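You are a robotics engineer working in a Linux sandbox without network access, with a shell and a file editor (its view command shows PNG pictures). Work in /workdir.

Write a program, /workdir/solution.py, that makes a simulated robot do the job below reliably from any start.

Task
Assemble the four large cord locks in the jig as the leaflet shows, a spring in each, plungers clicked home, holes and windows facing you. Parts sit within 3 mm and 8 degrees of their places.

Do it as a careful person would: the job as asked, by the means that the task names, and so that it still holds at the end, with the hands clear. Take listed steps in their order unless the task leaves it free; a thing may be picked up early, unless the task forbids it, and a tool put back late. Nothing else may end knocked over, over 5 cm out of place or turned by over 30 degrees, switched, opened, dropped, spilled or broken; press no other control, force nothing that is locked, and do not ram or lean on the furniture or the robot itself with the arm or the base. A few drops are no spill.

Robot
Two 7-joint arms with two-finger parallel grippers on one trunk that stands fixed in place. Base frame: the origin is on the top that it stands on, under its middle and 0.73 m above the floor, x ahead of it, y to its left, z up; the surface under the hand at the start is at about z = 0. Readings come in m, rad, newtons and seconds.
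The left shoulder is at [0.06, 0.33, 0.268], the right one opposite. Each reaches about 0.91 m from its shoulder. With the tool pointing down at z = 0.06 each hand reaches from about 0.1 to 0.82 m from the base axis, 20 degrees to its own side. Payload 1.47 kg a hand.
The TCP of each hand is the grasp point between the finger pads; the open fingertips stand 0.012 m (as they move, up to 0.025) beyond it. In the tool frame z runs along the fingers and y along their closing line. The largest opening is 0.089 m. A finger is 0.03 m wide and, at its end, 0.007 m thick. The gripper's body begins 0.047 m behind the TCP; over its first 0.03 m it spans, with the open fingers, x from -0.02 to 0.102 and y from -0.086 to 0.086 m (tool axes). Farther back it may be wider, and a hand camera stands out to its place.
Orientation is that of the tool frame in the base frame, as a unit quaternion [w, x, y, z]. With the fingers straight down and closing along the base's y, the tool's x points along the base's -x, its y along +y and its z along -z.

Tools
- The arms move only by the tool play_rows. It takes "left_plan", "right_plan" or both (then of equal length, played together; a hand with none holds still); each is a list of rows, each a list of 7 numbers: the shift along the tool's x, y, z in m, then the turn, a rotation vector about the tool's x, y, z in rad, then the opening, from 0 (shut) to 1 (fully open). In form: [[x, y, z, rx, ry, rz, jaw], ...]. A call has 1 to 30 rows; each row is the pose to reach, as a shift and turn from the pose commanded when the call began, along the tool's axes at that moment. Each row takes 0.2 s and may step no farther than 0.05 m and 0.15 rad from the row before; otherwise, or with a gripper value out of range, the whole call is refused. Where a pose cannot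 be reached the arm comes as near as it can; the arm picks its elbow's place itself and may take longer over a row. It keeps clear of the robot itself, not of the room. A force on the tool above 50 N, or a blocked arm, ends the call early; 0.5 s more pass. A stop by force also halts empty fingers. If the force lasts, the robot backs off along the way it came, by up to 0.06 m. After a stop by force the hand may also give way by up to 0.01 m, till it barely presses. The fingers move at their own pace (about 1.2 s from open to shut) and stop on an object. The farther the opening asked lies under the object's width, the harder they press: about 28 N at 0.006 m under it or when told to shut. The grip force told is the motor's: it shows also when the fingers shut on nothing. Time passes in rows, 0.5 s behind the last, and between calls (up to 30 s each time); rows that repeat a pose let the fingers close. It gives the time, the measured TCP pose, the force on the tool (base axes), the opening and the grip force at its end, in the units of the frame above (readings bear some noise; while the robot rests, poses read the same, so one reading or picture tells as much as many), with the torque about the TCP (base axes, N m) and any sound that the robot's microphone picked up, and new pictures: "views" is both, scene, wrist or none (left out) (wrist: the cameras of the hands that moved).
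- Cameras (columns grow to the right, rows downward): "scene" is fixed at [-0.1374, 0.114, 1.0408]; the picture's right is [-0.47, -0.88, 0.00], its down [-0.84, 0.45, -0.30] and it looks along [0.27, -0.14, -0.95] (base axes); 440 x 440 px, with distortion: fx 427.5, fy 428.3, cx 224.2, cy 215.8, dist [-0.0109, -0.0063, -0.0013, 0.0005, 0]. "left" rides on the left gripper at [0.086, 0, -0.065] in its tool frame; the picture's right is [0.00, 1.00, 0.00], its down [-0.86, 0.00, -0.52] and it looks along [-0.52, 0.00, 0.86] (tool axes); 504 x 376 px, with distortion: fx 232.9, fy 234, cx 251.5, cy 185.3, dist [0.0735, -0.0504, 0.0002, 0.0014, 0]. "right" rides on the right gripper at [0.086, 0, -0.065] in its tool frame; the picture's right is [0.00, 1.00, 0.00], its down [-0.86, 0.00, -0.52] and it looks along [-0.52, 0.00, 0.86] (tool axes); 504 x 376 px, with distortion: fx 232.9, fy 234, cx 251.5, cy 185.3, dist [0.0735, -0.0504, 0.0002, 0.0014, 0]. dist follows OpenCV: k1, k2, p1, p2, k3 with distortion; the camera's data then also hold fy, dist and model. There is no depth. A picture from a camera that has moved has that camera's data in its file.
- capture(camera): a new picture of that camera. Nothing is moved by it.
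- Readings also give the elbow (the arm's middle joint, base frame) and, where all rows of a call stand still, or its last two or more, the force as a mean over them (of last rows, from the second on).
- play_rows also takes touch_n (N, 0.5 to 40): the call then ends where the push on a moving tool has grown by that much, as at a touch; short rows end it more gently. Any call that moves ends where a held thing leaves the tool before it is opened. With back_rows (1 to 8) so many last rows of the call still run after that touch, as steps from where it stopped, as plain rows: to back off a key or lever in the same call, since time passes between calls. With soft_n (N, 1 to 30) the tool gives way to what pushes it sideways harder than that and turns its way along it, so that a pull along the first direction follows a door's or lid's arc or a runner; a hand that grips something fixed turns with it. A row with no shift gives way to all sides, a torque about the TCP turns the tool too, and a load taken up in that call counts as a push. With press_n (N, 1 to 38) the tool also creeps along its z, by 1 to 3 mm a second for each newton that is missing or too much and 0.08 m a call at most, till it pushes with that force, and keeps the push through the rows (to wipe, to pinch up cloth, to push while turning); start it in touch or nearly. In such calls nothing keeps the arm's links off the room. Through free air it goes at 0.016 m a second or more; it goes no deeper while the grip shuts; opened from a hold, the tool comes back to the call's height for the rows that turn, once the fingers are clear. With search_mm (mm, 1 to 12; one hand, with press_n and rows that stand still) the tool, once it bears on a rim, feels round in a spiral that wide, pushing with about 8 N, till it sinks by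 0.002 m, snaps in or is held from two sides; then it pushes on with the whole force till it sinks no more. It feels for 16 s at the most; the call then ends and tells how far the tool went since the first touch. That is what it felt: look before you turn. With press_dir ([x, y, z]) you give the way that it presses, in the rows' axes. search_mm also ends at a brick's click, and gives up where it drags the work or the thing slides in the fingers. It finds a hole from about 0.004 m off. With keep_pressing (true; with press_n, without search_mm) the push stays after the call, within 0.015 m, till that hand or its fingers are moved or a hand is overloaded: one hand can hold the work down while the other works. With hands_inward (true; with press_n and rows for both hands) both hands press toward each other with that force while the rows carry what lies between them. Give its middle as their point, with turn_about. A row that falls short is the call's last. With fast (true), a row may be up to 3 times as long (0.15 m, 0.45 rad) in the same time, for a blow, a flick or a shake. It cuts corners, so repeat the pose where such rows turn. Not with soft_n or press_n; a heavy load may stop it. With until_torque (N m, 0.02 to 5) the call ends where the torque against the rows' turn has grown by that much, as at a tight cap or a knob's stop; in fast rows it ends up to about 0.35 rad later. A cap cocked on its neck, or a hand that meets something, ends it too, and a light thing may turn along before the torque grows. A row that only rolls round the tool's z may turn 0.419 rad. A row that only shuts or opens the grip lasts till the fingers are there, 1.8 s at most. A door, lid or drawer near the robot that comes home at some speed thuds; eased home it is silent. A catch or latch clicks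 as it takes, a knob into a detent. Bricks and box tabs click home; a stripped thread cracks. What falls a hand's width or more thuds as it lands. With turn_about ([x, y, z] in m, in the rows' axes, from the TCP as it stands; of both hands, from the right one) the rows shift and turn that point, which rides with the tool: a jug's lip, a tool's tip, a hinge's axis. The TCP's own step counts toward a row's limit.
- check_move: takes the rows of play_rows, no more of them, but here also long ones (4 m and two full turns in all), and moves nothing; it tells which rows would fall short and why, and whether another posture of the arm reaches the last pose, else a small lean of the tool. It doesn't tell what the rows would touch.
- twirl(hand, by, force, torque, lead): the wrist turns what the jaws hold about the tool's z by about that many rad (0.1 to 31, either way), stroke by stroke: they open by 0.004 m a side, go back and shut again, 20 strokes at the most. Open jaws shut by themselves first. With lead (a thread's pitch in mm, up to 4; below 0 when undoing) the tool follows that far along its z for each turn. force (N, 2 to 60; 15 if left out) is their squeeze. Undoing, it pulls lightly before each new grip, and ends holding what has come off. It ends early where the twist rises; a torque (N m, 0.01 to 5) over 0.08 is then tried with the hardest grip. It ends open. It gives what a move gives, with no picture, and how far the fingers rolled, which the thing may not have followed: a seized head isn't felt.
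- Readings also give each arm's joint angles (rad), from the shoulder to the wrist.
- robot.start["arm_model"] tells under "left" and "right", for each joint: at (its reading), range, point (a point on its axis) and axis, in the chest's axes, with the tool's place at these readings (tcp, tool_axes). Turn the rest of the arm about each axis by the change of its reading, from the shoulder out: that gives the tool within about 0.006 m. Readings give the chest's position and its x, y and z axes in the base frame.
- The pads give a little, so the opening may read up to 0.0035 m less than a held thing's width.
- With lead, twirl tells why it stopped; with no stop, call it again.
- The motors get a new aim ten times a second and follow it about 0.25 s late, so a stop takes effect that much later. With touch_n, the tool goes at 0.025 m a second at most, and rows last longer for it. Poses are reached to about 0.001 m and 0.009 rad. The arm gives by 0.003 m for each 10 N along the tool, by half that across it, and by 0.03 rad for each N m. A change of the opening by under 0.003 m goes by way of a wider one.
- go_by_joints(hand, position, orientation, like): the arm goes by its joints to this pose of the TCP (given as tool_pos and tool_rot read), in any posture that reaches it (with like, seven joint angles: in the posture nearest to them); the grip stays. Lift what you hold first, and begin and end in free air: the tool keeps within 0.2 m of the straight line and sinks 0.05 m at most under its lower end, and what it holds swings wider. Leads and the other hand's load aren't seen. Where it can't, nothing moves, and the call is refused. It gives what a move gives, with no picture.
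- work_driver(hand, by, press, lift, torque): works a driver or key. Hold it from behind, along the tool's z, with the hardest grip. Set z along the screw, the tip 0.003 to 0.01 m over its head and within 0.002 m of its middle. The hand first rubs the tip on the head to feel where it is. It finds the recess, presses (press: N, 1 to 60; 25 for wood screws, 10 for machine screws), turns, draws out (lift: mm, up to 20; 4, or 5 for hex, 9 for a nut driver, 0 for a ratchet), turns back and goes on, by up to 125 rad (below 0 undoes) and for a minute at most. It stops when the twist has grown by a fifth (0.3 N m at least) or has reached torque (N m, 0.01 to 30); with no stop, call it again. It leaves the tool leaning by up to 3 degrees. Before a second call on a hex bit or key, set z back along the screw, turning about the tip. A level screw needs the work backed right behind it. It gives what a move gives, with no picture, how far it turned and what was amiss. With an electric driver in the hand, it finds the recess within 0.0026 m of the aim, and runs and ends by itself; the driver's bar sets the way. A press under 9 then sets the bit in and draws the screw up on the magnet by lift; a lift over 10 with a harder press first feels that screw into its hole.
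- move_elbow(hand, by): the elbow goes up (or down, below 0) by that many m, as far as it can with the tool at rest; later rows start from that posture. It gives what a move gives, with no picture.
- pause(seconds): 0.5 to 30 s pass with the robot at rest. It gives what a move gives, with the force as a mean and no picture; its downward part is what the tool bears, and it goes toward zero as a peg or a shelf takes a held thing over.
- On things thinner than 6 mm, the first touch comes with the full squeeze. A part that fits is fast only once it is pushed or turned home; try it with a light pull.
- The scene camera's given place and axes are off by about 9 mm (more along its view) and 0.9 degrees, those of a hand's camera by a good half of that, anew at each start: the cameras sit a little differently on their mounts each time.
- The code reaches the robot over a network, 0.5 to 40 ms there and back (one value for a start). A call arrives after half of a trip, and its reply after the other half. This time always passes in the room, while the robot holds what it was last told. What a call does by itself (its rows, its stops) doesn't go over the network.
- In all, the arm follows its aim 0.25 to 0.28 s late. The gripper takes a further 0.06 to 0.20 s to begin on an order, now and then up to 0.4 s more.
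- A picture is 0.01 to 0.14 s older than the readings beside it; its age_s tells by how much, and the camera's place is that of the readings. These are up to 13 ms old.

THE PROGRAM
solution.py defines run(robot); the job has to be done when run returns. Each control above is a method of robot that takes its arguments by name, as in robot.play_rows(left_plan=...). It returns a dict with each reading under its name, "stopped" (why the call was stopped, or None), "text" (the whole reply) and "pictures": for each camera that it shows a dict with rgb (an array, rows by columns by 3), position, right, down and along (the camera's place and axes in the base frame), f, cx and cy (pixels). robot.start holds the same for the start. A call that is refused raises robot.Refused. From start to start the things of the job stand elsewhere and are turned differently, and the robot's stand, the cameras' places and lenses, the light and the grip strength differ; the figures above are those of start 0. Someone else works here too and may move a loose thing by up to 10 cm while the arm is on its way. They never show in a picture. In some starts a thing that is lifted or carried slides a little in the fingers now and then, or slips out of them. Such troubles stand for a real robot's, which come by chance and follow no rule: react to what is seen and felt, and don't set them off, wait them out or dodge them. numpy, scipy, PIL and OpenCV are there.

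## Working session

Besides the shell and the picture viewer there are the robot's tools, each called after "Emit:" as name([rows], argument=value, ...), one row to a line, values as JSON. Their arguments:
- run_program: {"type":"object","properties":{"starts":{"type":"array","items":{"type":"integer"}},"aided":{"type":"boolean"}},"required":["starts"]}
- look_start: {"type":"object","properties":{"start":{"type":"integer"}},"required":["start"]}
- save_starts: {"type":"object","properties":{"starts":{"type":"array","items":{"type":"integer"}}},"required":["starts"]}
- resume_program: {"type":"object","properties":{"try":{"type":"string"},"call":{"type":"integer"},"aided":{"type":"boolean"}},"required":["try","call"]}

Start 0 reads:
t: 0.0
left_tool_pos: [0.4467, 0.4594, 0.2647]
left_tool_rot: [0.0, 0.0, 1.0, 0.0]
left_wrist_force: [0.4, -0.2, 0.4]
left_moment: [0.0, 0.0, -0.02]
left_opening: 0.0886
left_grip_force: 0.0
left_joint angles: [-1.36, -0.396, 0.906, 2.164, 0.326, 1.248, 2.539]
left_elbow: [0.0831, 0.2387, 0.5528]
right_tool_pos: [0.3902, -0.033, 0.2798]
right_tool_rot: [0.0, 0.0, 1.0, 0.0]
right_wrist_force: [0.0, 0.2, -1.3]
right_moment: [0.03, 0.0, -0.03]
right_opening: 0.0888
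right_grip_force: 0.0
right_joint angles: [0.674, -0.113, 0.056, 2.016, 0.007, 1.237, -2.414]
right_elbow: [0.0737, -0.3185, 0.5653]
chest position: [0.0, -0.0, 0.268]
chest axes: [[1.0, -0.0002, 0.0], [0.0002, 1.0, 0.0], [0.0, 0.0, 1.0]]
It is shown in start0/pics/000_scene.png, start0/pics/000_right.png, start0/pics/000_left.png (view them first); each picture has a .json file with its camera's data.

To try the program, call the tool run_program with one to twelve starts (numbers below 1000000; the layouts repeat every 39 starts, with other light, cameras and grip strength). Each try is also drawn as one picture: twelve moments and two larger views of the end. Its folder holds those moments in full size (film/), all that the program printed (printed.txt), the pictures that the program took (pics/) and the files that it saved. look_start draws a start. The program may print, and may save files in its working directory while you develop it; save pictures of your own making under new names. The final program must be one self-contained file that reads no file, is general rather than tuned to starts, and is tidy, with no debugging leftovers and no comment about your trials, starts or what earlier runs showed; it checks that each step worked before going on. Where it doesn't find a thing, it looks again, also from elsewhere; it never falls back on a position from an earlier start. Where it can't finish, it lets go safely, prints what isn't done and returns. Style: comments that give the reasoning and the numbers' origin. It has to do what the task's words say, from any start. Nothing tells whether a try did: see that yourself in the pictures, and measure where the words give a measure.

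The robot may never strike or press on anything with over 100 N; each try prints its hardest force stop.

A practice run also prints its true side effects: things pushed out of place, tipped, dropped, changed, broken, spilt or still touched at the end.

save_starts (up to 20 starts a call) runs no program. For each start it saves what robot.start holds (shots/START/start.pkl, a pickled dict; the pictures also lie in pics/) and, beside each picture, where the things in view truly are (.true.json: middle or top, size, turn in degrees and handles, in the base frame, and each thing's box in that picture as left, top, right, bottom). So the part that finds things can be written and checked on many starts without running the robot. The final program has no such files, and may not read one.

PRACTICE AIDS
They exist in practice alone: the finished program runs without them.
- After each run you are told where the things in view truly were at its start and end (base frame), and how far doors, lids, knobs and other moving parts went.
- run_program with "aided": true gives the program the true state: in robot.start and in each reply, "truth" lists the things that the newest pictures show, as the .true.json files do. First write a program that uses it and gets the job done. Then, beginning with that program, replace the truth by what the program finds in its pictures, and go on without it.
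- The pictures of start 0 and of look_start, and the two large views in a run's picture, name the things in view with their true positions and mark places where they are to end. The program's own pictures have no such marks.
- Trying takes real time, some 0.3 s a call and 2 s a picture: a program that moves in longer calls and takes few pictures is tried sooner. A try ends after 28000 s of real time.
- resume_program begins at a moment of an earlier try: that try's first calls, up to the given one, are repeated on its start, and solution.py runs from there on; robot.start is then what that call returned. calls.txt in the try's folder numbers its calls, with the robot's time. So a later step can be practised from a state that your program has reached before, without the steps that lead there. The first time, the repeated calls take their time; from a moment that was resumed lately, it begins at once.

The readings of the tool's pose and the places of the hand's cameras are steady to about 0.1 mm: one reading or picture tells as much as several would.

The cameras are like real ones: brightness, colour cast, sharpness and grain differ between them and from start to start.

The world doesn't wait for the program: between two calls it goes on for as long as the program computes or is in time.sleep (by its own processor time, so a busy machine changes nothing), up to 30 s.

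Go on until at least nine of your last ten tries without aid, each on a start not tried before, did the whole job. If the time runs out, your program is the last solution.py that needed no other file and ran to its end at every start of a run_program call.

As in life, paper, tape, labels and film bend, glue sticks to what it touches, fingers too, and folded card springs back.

```bash
cd /workdir; ls -laR . | head -50; cat start0/pics/*.json; nproc; free -g
```

```text
.:
total 16
drwxr-xr-x  4 agent agent 4096 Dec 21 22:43 .
drwxr-xr-x 22 root  root  4096 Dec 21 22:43 ..
drwxr-xr-x  2 agent agent 4096 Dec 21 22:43 pics
drwxr-xr-x  3 agent agent 4096 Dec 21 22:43 start0

./pics:
total 8
drwxr-xr-x 2 agent agent 4096 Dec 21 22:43 .
drwxr-xr-x 4 agent agent 4096 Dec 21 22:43 ..

./start0:
total 12
drwxr-xr-x 3 agent agent 4096 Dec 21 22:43 .
drwxr-xr-x 4 agent agent 4096 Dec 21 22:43 ..
drwxr-xr-x 2 agent agent 4096 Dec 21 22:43 pics

./start0/pics:
total 788
drwxr-xr-x 2 agent agent   4096 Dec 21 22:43 .
drwxr-xr-x 3 agent agent   4096 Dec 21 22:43 ..
-rw-r--r-- 1 agent agent    269 Jan  1  1970 000_left.json
-rw-r--r-- 1 agent agent 224651 Jan  1  1970 000_left.png
-rw-r--r-- 1 agent agent    272 Jan  1  1970 000_right.json
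-rw-r--r-- 1 agent agent 245995 Jan  1  1970 000_right.png
-rw-r--r-- 1 agent agent    279 Jan  1  1970 000_scene.json
-rw-r--r-- 1 agent agent 309251 Jan  1  1970 000_scene.png
{"position": [0.3602, 0.4586, 0.3298], "right": [0.0005, 1.0, 0.0009], "down": [0.856, -0.0009, 0.517], "along": [0.517, 0.0006, -0.856], "f": 232.9, "cx": 251.5, "cy": 185.3, "fy": 234.0, "dist": [0.0735, -0.0504, 0.0002, 0.0014, 0], "model": "radial", "age_s": 0.017}{"position": [0.3049, -0.0332, 0.3444], "right": [0.0007, 1.0, 0.001], "down": [0.8562, -0.0012, 0.5167], "along": [0.5167, 0.0005, -0.8562], "f": 232.9, "cx": 251.5, "cy": 185.3, "fy": 234.0, "dist": [0.0735, -0.0504, 0.0002, 0.0014, 0], "model": "radial", "age_s": 0.04}{"position": [-0.1374, 0.114, 1.0408], "right": [-0.4681, -0.8837, 0.0], "down": [-0.8427, 0.4464, -0.3009], "along": [0.2659, -0.1408, -0.9537], "f": 427.5, "cx": 224.2, "cy": 215.8, "fy": 428.3, "dist": [-0.0109, -0.0063, -0.0013, 0.0005, 0], "model": "radial", "age_s": 0.025}2
               total        used        free      shared  buff/cache   available
Mem:               3           0           3           0           0           3
Swap:              0           0           0
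```

View /workdir/start0/pics/000_scene.png

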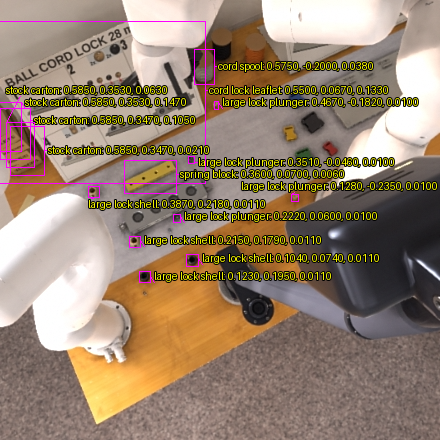

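View /workdir/start0/pics/000_right.png

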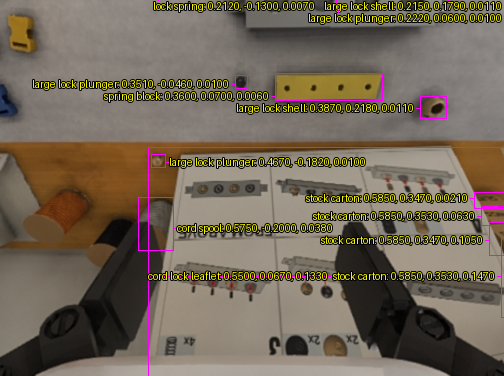

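View /workdir/start0/pics/000_left.png

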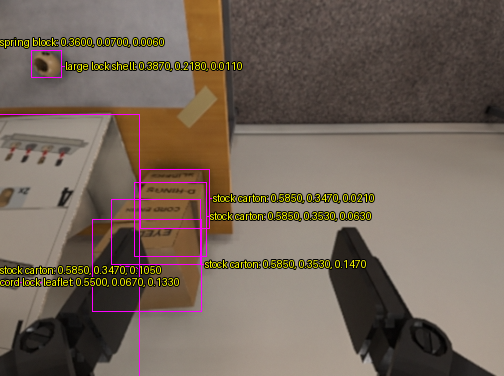

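Emit:
save_starts(starts=[0,1,2,3,4,5,6,7,8,9,10,11,12,13,14,15,16,17,18,19])

```text
shots/0: start.pkl, pics/000_scene.true.json, pics/000_right.true.json, pics/000_left.true.json
shots/1: start.pkl, pics/000_scene.true.json, pics/000_right.true.json, pics/000_left.true.json
shots/2: start.pkl, pics/000_scene.true.json, pics/000_right.true.json, pics/000_left.true.json
shots/3: start.pkl, pics/000_scene.true.json, pics/000_right.true.json, pics/000_left.true.json
shots/4: start.pkl, pics/000_scene.true.json, pics/000_right.true.json, pics/000_left.true.json
shots/5: start.pkl, pics/000_scene.true.json, pics/000_right.true.json, pics/000_left.true.json
shots/6: start.pkl, pics/000_scene.true.json, pics/000_right.true.json, pics/000_left.true.json
shots/7: start.pkl, pics/000_scene.true.json, pics/000_right.true.json, pics/000_left.true.json
shots/8: start.pkl, pics/000_scene.true.json, pics/000_right.true.json, pics/000_left.true.json
shots/9: start.pkl, pics/000_scene.true.json, pics/000_right.true.json, pics/000_left.true.json
shots/10: start.pkl, pics/000_scene.true.json, pics/000_right.true.json, pics/000_left.true.json
shots/11: start.pkl, pics/000_scene.true.json, pics/000_right.true.json, pics/000_left.true.json
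shots/12: start.pkl, pics/000_scene.true.json, pics/000_right.true.json, pics/000_left.true.json
shots/13: start.pkl, pics/000_scene.true.json, pics/000_right.true.json, pics/000_left.true.json
shots/14: start.pkl, pics/000_scene.true.json, pics/000_right.true.json, pics/000_left.true.json
shots/15: start.pkl, pics/000_scene.true.json, pics/000_right.true.json, pics/000_left.true.json
shots/16: start.pkl, pics/000_scene.true.json, pics/000_right.true.json, pics/000_left.true.json
shots/17: start.pkl, pics/000_scene.true.json, pics/000_right.true.json, pics/000_left.true.json
shots/18: start.pkl, pics/000_scene.true.json, pics/000_right.true.json, pics/000_left.true.json
shots/19: start.pkl, pics/000_scene.true.json, pics/000_right.true.json, pics/000_left.true.json
```

Emit:
look_start(start=1)

```text
t: 0.0
left_tool_pos: [0.3565, 0.4654, 0.352]
left_tool_rot: [0.0, 0.0, 1.0, 0.0]
left_wrist_force: [-0.6, -0.4, 0.0]
left_moment: [-0.03, -0.03, 0.0]
left_opening: 0.0888
left_grip_force: 0.2
left_joint angles: [-0.848, -0.545, 0.305, 2.161, 0.157, 1.506, 2.545]
left_elbow: [0.0001, 0.2386, 0.5463]
right_tool_pos: [0.4585, 0.0626, 0.2729]
right_tool_rot: [0.0, 0.0, 1.0, 0.0]
right_wrist_force: [-0.3, 0.5, 0.5]
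right_moment: [-0.01, -0.03, 0.02]
right_opening: 0.0887
right_grip_force: 0.1
right_joint angles: [0.714, 0.284, 0.077, 1.552, -0.023, 1.307, -2.349]
right_elbow: [0.1591, -0.2413, 0.5383]
chest position: [-0.0001, 0.0002, 0.2679]
chest axes: [[1.0, -0.0002, 0.0], [0.0002, 1.0, 0.0], [0.0, 0.0, 1.0]]
pictures: runs/002_start1/pics/000_scene.png, runs/002_start1/pics/000_right.png, runs/002_start1/pics/000_left.png
```

```bash
cd /workdir; ls -R shots/0 runs; cat shots/0/pics/000_scene.true.json; echo; cat shots/0/pics/000_right.true.json; python3 -c "
import pickle
d=pickle.load(open('shots/0/start.pkl','rb'))
for k,v in d.items():
    if k=='pictures':
        for c,p in v.items(): print(c,{a:(b if a!='rgb' else b.shape) for a,b in p.items()})
    else: print(k,v)
"; python3 -V; pip list 2>/dev/null
```

```text
runs:
002_start1

runs/002_start1:
pics

runs/002_start1/pics:
000_left.json
000_left.png
000_right.json
000_right.png
000_scene.json
000_scene.png

shots/0:
pics
start.pkl

shots/0/pics:
000_left.json
000_left.png
000_left.true.json
000_right.json
000_right.png
000_right.true.json
000_scene.json
000_scene.png
000_scene.true.json
{"time_s": 0.0, "things": [{"name": "large lock shell", "centre": [0.104, 0.074, 0.011], "size": [0.027, 0.027, 0.022], "yaw": 163.0, "tilt": 0, "foot_top_z": [0.0, 0.022], "box": [186, 254, 198, 266]}, {"name": "large lock shell", "centre": [0.387, 0.218, 0.011], "size": [0.027, 0.027, 0.022], "yaw": 64.0, "tilt": 0, "foot_top_z": [0.0, 0.022], "box": [88, 186, 99, 197]}, {"name": "large lock shell", "centre": [0.123, 0.195, 0.011], "size": [0.027, 0.027, 0.022], "yaw": 102.0, "tilt": 0, "foot_top_z": [0.0, 0.022], "box": [139, 271, 150, 282]}, {"name": "large lock shell", "centre": [0.215, 0.179, 0.011], "size": [0.027, 0.027, 0.022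], "yaw": -106.0, "tilt": 0, "foot_top_z": [0.0, 0.022], "box": [129, 236, 140, 247]}, {"name": "lock spring", "centre": [0.212, -0.13, 0.007], "size": [0.007, 0.007, 0.014], "yaw": 121.0, "tilt": 0, "foot_top_z": [0.0, 0.014]}, {"name": "large lock plunger", "centre": [0.351, -0.046, 0.01], "size": [0.014, 0.014, 0.019], "yaw": 6.0, "tilt": 0, "foot_top_z": [0.0, 0.019], "box": [188, 156, 194, 163]}, {"name": "large lock plunger", "centre": [0.128, -0.235, 0.01], "size": [0.014, 0.014, 0.019], "yaw": -15.0, "tilt": 0, "foot_top_z": [0.0, 0.019], "box": [291, 194, 298, 201]}, {"name": "large lock plunger", "centre": [0.222, 0.06, 0.01], "size": [0.014, 0.014, 0.019], "yaw": -4.0, "tilt": 0, "foot_top_z": [0.0, 0.019], "box": [173, 214, 180, 222]}, {"name": "large lock plunger", "centre": [0.467, -0.182, 0.01], "size": [0.014, 0.014, 0.019], "yaw": 71.0, "tilt": 0, "foot_top_z": [0.0, 0.019], "box": [214, 101, 218, 109]}, {"name": "stock carton", "centre": [0.585, 0.353, 0.147], "size": [0.08, 0.1, 0.042], "yaw": -85.0, "tilt": 0, "foot_top_z": [0.126, 0.168], "box": [-2, 102, 21, 151]}, {"name": "stock carton", "centre": [0.585, 0.347, 0.105], "size": [0.08, 0.1, 0.042], "yaw": -89.0, "tilt": 0, "foot_top_z": [0.084, 0.126], "box": [0, 108, 30, 159]}, {"name": "stock carton", "centre": [0.585, 0.353, 0.063], "size": [0.08, 0.1, 0.042], "yaw": -93.0, "tilt": 0, "foot_top_z": [0.042, 0.084], "box": [6, 122, 34, 167]}, {"name": "cord lock leaflet", "centre": [0.55, 0.067, 0.133], "size": [0.42, 0.193, 0.265], "yaw": -88.0, "tilt": 0, "foot_top_z": [0.0, 0.265], "box": [-2, 21, 205, 183]}, {"name": "spring block", "centre": [0.36, 0.07, 0.006], "size": [0.136, 0.03, 0.012], "yaw": -90.0, "tilt": 0, "foot_top_z": [0.0, 0.012], "box": [124, 160, 176, 193]}, {"name": "stock carton",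 "centre": [0.585, 0.347, 0.021], "size": [0.08, 0.1, 0.042], "yaw": -88.0, "tilt": 0, "foot_top_z": [0.0, 0.042], "box": [10, 126, 44, 175]}, {"name": "cord spool", "centre": [0.575, -0.2, 0.038], "size": [0.058, 0.058, 0.075], "yaw": -160.0, "tilt": 0, "foot_top_z": [0.0, 0.075], "box": [194, 49, 214, 84]}]}
{"time_s": 0.0, "things": [{"name": "large lock shell", "centre": [0.104, 0.074, 0.011], "size": [0.027, 0.027, 0.022], "yaw": 163.0, "tilt": 0, "foot_top_z": [0.0, 0.022]}, {"name": "large lock shell", "centre": [0.387, 0.218, 0.011], "size": [0.027, 0.027, 0.022], "yaw": 64.0, "tilt": 0, "foot_top_z": [0.0, 0.022], "box": [420, 96, 446, 118]}, {"name": "large lock shell", "centre": [0.123, 0.195, 0.011], "size": [0.027, 0.027, 0.022], "yaw": 102.0, "tilt": 0, "foot_top_z": [0.0, 0.022]}, {"name": "large lock shell", "centre": [0.215, 0.179, 0.011], "size": [0.027, 0.027, 0.022], "yaw": -106.0, "tilt": 0, "foot_top_z": [0.0, 0.022], "box": [431, -62, 465, -34]}, {"name": "lock spring", "centre": [0.212, -0.13, 0.007], "size": [0.007, 0.007, 0.014], "yaw": 121.0, "tilt": 0, "foot_top_z": [0.0, 0.014], "box": [153, -69, 163, -57]}, {"name": "large lock plunger", "centre": [0.351, -0.046, 0.01], "size": [0.014, 0.014, 0.019], "yaw": 6.0, "tilt": 0, "foot_top_z": [0.0, 0.019], "box": [235, 75, 247, 88]}, {"name": "large lock plunger", "centre": [0.128, -0.235, 0.01], "size": [0.014, 0.014, 0.019], "yaw": -15.0, "tilt": 0, "foot_top_z": [0.0, 0.019]}, {"name": "large lock plunger", "centre": [0.222, 0.06, 0.01], "size": [0.014, 0.014, 0.019], "yaw": -4.0, "tilt": 0, "foot_top_z": [0.0, 0.019], "box": [328, -65, 349, -43]}, {"name": "large lock plunger", "centre": [0.467, -0.182, 0.01], "size": [0.014, 0.014, 0.019], "yaw": 71.0, "tilt": 0, "foot_top_z": [0.0, 0.019], "box":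 [151, 154, 165, 167]}, {"name": "stock carton", "centre": [0.585, 0.353, 0.147], "size": [0.08, 0.1, 0.042], "yaw": -85.0, "tilt": 0, "foot_top_z": [0.126, 0.168], "box": [501, 237, 566, 317]}, {"name": "stock carton", "centre": [0.585, 0.347, 0.105], "size": [0.08, 0.1, 0.042], "yaw": -89.0, "tilt": 0, "foot_top_z": [0.084, 0.126], "box": [489, 222, 554, 255]}, {"name": "stock carton", "centre": [0.585, 0.353, 0.063], "size": [0.08, 0.1, 0.042], "yaw": -93.0, "tilt": 0, "foot_top_z": [0.042, 0.084], "box": [481, 206, 537, 225]}, {"name": "cord lock leaflet", "centre": [0.55, 0.067, 0.133], "size": [0.42, 0.193, 0.265], "yaw": -88.0, "tilt": 0, "foot_top_z": [0.0, 0.265], "box": [148, 147, 559, 401]}, {"name": "spring block", "centre": [0.36, 0.07, 0.006], "size": [0.136, 0.03, 0.012], "yaw": -90.0, "tilt": 0, "foot_top_z": [0.0, 0.012], "box": [275, 73, 382, 100]}, {"name": "stock carton", "centre": [0.585, 0.347, 0.021], "size": [0.08, 0.1, 0.042], "yaw": -88.0, "tilt": 0, "foot_top_z": [0.0, 0.042], "box": [474, 192, 510, 208]}, {"name": "cord spool", "centre": [0.575, -0.2, 0.038], "size": [0.058, 0.058, 0.075], "yaw": -160.0, "tilt": 0, "foot_top_z": [0.0, 0.075], "box": [138, 197, 173, 250]}]}stopped None
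text t: 0.0
left_tool_pos: [0.4467, 0.4594, 0.2647]
left_tool_rot: [0.0, 0.0, 1.0, 0.0]
left_wrist_force: [0.4, -0.2, 0.4]
left_moment: [0.0, 0.0, -0.02]
left_opening: 0.0886
left_grip_force: 0.0
left_joint angles: [-1.36, -0.396, 0.906, 2.164, 0.326, 1.248, 2.539]
left_elbow: [0.0831, 0.2387, 0.5528]
right_tool_pos: [0.3902, -0.033, 0.2798]
right_tool_rot: [0.0, 0.0, 1.0, 0.0]
right_wrist_force: [0.0, 0.2, -1.3]
right_moment: [0.03, 0.0, -0.03]
right_opening: 0.0888
right_grip_force: 0.0
right_joint angles: [0.674, -0.113, 0.056, 2.016, 0.007, 1.237, -2.414]
right_elbow: [0.0737, -0.3185, 0.5653]
chest position: [0.0, -0.0, 0.268]
chest axes: [[1.0, -0.0002, 0.0], [0.0002, 1.0, 0.0], [0.0, 0.0, 1.0]]
t 0.0
left_tool_pos [0.4467, 0.4594, 0.2647]
left_tool_rot [0.0, 0.0, 1.0, 0.0]
left_wrist_force [0.4, -0.2, 0.4]
left_moment [0.0, 0.0, -0.02]
left_opening 0.0886
left_grip_force 0.0
left_joint angles [-1.36, -0.396, 0.906, 2.164, 0.326, 1.248, 2.539]
left_elbow [0.0831, 0.2387, 0.5528]
right_tool_pos [0.3902, -0.033, 0.2798]
right_tool_rot [0.0, 0.0, 1.0, 0.0]
right_wrist_force [0.0, 0.2, -1.3]
right_moment [0.03, 0.0, -0.03]
right_opening 0.0888
right_grip_force 0.0
right_joint angles [0.674, -0.113, 0.056, 2.016, 0.007, 1.237, -2.414]
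right_elbow [0.0737, -0.3185, 0.5653]
chest position [0.0, -0.0, 0.268]
chest axes [[1.0, -0.0002, 0.0], [0.0002, 1.0, 0.0], [0.0, 0.0, 1.0]]
scene {'position': array([-0.1374,  0.114 ,  1.0408]), 'right': array([-0.4681, -0.8837,  0.    ]), 'down': array([-0.8427,  0.4464, -0.3009]), 'along': array([ 0.2659, -0.1408, -0.9537]), 'f': 427.5, 'cx': 224.2, 'cy': 215.8, 'fy': 428.3, 'dist': array([-0.0109, -0.0063, -0.0013,  0.0005,  0.    ]), 'model': 'radial', 'age_s': 0.025, 'rgb': (440, 440, 3)}
right {'position': array([ 0.3049, -0.0332,  0.3444]), 'right': array([7.e-04, 1.e+00, 1.e-03]), 'down': array([ 0.8562, -0.0012,  0.5167]), 'along': array([ 5.167e-01,  5.000e-04, -8.562e-01]), 'f': 232.9, 'cx': 251.5, 'cy': 185.3, 'fy': 234.0, 'dist': array([ 0.0735, -0.0504,  0.0002,  0.0014,  0.    ]), 'model': 'radial', 'age_s': 0.04, 'rgb': (376, 504, 3)}
left {'position': array([0.3602, 0.4586, 0.3298]), 'right': array([5.e-04, 1.e+00, 9.e-04]), 'down': array([ 0.856 , -0.0009,  0.517 ]), 'along': array([ 5.17e-01,  6.00e-04, -8.56e-01]), 'f': 232.9, 'cx': 251.5, 'cy': 185.3, 'fy': 234.0, 'dist': array([ 0.0735, -0.0504,  0.0002,  0.0014,  0.    ]), 'model': 'radial', 'age_s': 0.017, 'rgb': (376, 504, 3)}
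arm_model {'left': {'at': [-1.36031, -0.39671, 0.90513, 2.16438, 0.32655, 1.24704, 2.53928], 'range': [[-3.05433, 3.05433], [-2.02458, 2.05949], [-3.05433, 3.05433], [-0.05236, 3.15905], [-3.05433, 3.05433], [-1.65806, 3.10669], [-3.05433, 3.05433]], 'point': [[0.06, 0.33, 0.0], [0.06, 0.33, 0.0], [0.0363, 0.2193, 0.2703], [0.083, 0.2399, 0.2828], [0.3839, 0.4165, 0.2435], [0.3839, 0.4165, 0.2435], [0.4466, 0.4596, 0.1465]], 'axis': [[0.0, 0.0, -1.0], [-0.9779, 0.2089, 0.0], [0.0807, 0.3779, -0.9223], [-0.4524, 0.8384, 0.3039], [-0.7814, -0.5369, 0.3181], [-0.5663, 0.8242, -0.0001], [-0.0001, 0.0001, 1.0]], 'slides': [False, False, False, False, False, False, False], 'tcp': [0.4466, 0.4595, -0.0033], 'tool_axes': [[-1.0, 0.0003, -0.0001], [0.0003, 1.0, -0.0001], [0.0001, -0.0001, -1.0]]}, 'right': {'at': [0.6737, -0.11292, 0.0562, 2.0162, 0.00663, 1.23831, -2.41414], 'range': [[-3.05433, 3.05433], [-2.02458, 2.05949], [-3.05433, 3.05433], [-0.05236, 3.15905], [-3.05433, 3.05433], [-1.65806, 3.10669], [-3.05433, 3.05433]], 'point': [[0.06, -0.33, 0.0], [0.06, -0.33, 0.0], [0.0342, -0.3506, 0.2912], [0.073, -0.3158, 0.2971], [0.3334, -0.0834, 0.2585], [0.3334, -0.0834, 0.2585], [0.3902, -0.0329, 0.1615]], 'axis': [[0.0, 0.0, 1.0], [-0.6238, 0.7816, 0.0], [-0.0881, -0.0703, 0.9936], [-0.6664, 0.7455, -0.0063], [0.7061, 0.6284, -0.3264], [-0.6648, 0.747, 0.0], [0.0, 0.0, -1.0]], 'slides': [False, False, False, False, False, False, False], 'tcp': [0.3902, -0.0329, 0.0117], 'tool_axes': [[-1.0, 0.0002, 0.0], [0.0002, 1.0, 0.0], [0.0, 0.0, -1.0]]}}
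Python 3.13.15
```

View /workdir/runs/002_start1/pics/000_scene.png

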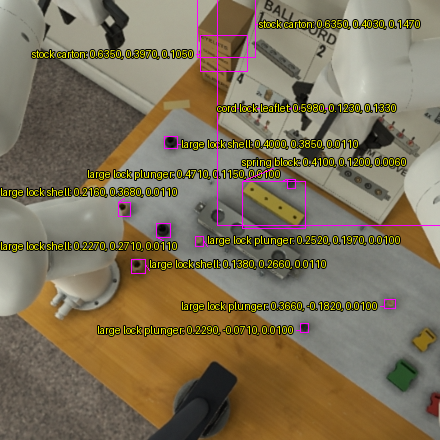

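```bash
cd /workdir; mkdir -p v; cat > mont.py <<'E'
import sys,cv2,numpy as np
def mont(files,out,cols,scale=1.0,crop=None):
    ims=[]
    for f in files:
        im=cv2.imread(f) if isinstance(f,str) else f
        if crop: im=im[crop[1]:crop[3],crop[0]:crop[2]]
        im=cv2.resize(im,None,fx=scale,fy=scale,interpolation=cv2.INTER_CUBIC)
        if isinstance(f,str): cv2.putText(im,f[-26:],(3,12),0,0.4,(0,255,255),1)
        ims.append(im)
    h=max(i.shape[0] for i in ims); w=max(i.shape[1] for i in ims)
    rows=(len(ims)+cols-1)//cols
    M=np.zeros((rows*h,cols*w,3),np.uint8)
    for k,i in enumerate(ims): M[k//cols*h:k//cols*h+i.shape[0],k%cols*w:k%cols*w+i.shape[1]]=i
    cv2.imwrite(out,M)
if __name__=='__main__':
    mont(sys.argv[4:],sys.argv[1],int(sys.argv[2]),float(sys.argv[3]))
E
python3 mont.py v/a.png 1 3 shots/0/pics/000_scene.png; python3 mont.py v/b.png 1 3 shots/0/pics/000_right.png;python3 mont.py v/c.png 4 1 shots/{1..12}/pics/000_scene.png; python3 -c "
import numpy,scipy,cv2,PIL;print(numpy.__version__,scipy.__version__,cv2.__version__,PIL.__version__)"; python3 -c "import torch"; python3 -c "import sklearn"; python3 -c "import matplotlib"; which gcc g++ cc
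```

```text
2.3.5 1.16.1 4.12.0 12.3.0Traceback (most recent call last):
  File "<string>", line 1, in <module>
    import torch
ModuleNotFoundError: No module named 'torch'
Traceback (most recent call last):
  File "<string>", line 1, in <module>
    import sklearn
ModuleNotFoundError: No module named 'sklearn'
Traceback (most recent call last):
  File "<string>", line 1, in <module>
    import matplotlib
ModuleNotFoundError: No module named 'matplotlib'
which: no gcc in (/usr/local/sbin:/usr/local/bin:/usr/sbin:/usr/bin:/sbin:/bin)
which: no g++ in (/usr/local/sbin:/usr/local/bin:/usr/sbin:/usr/bin:/sbin:/bin)
which: no cc in (/usr/local/sbin:/usr/local/bin:/usr/sbin:/usr/bin:/sbin:/bin)
```

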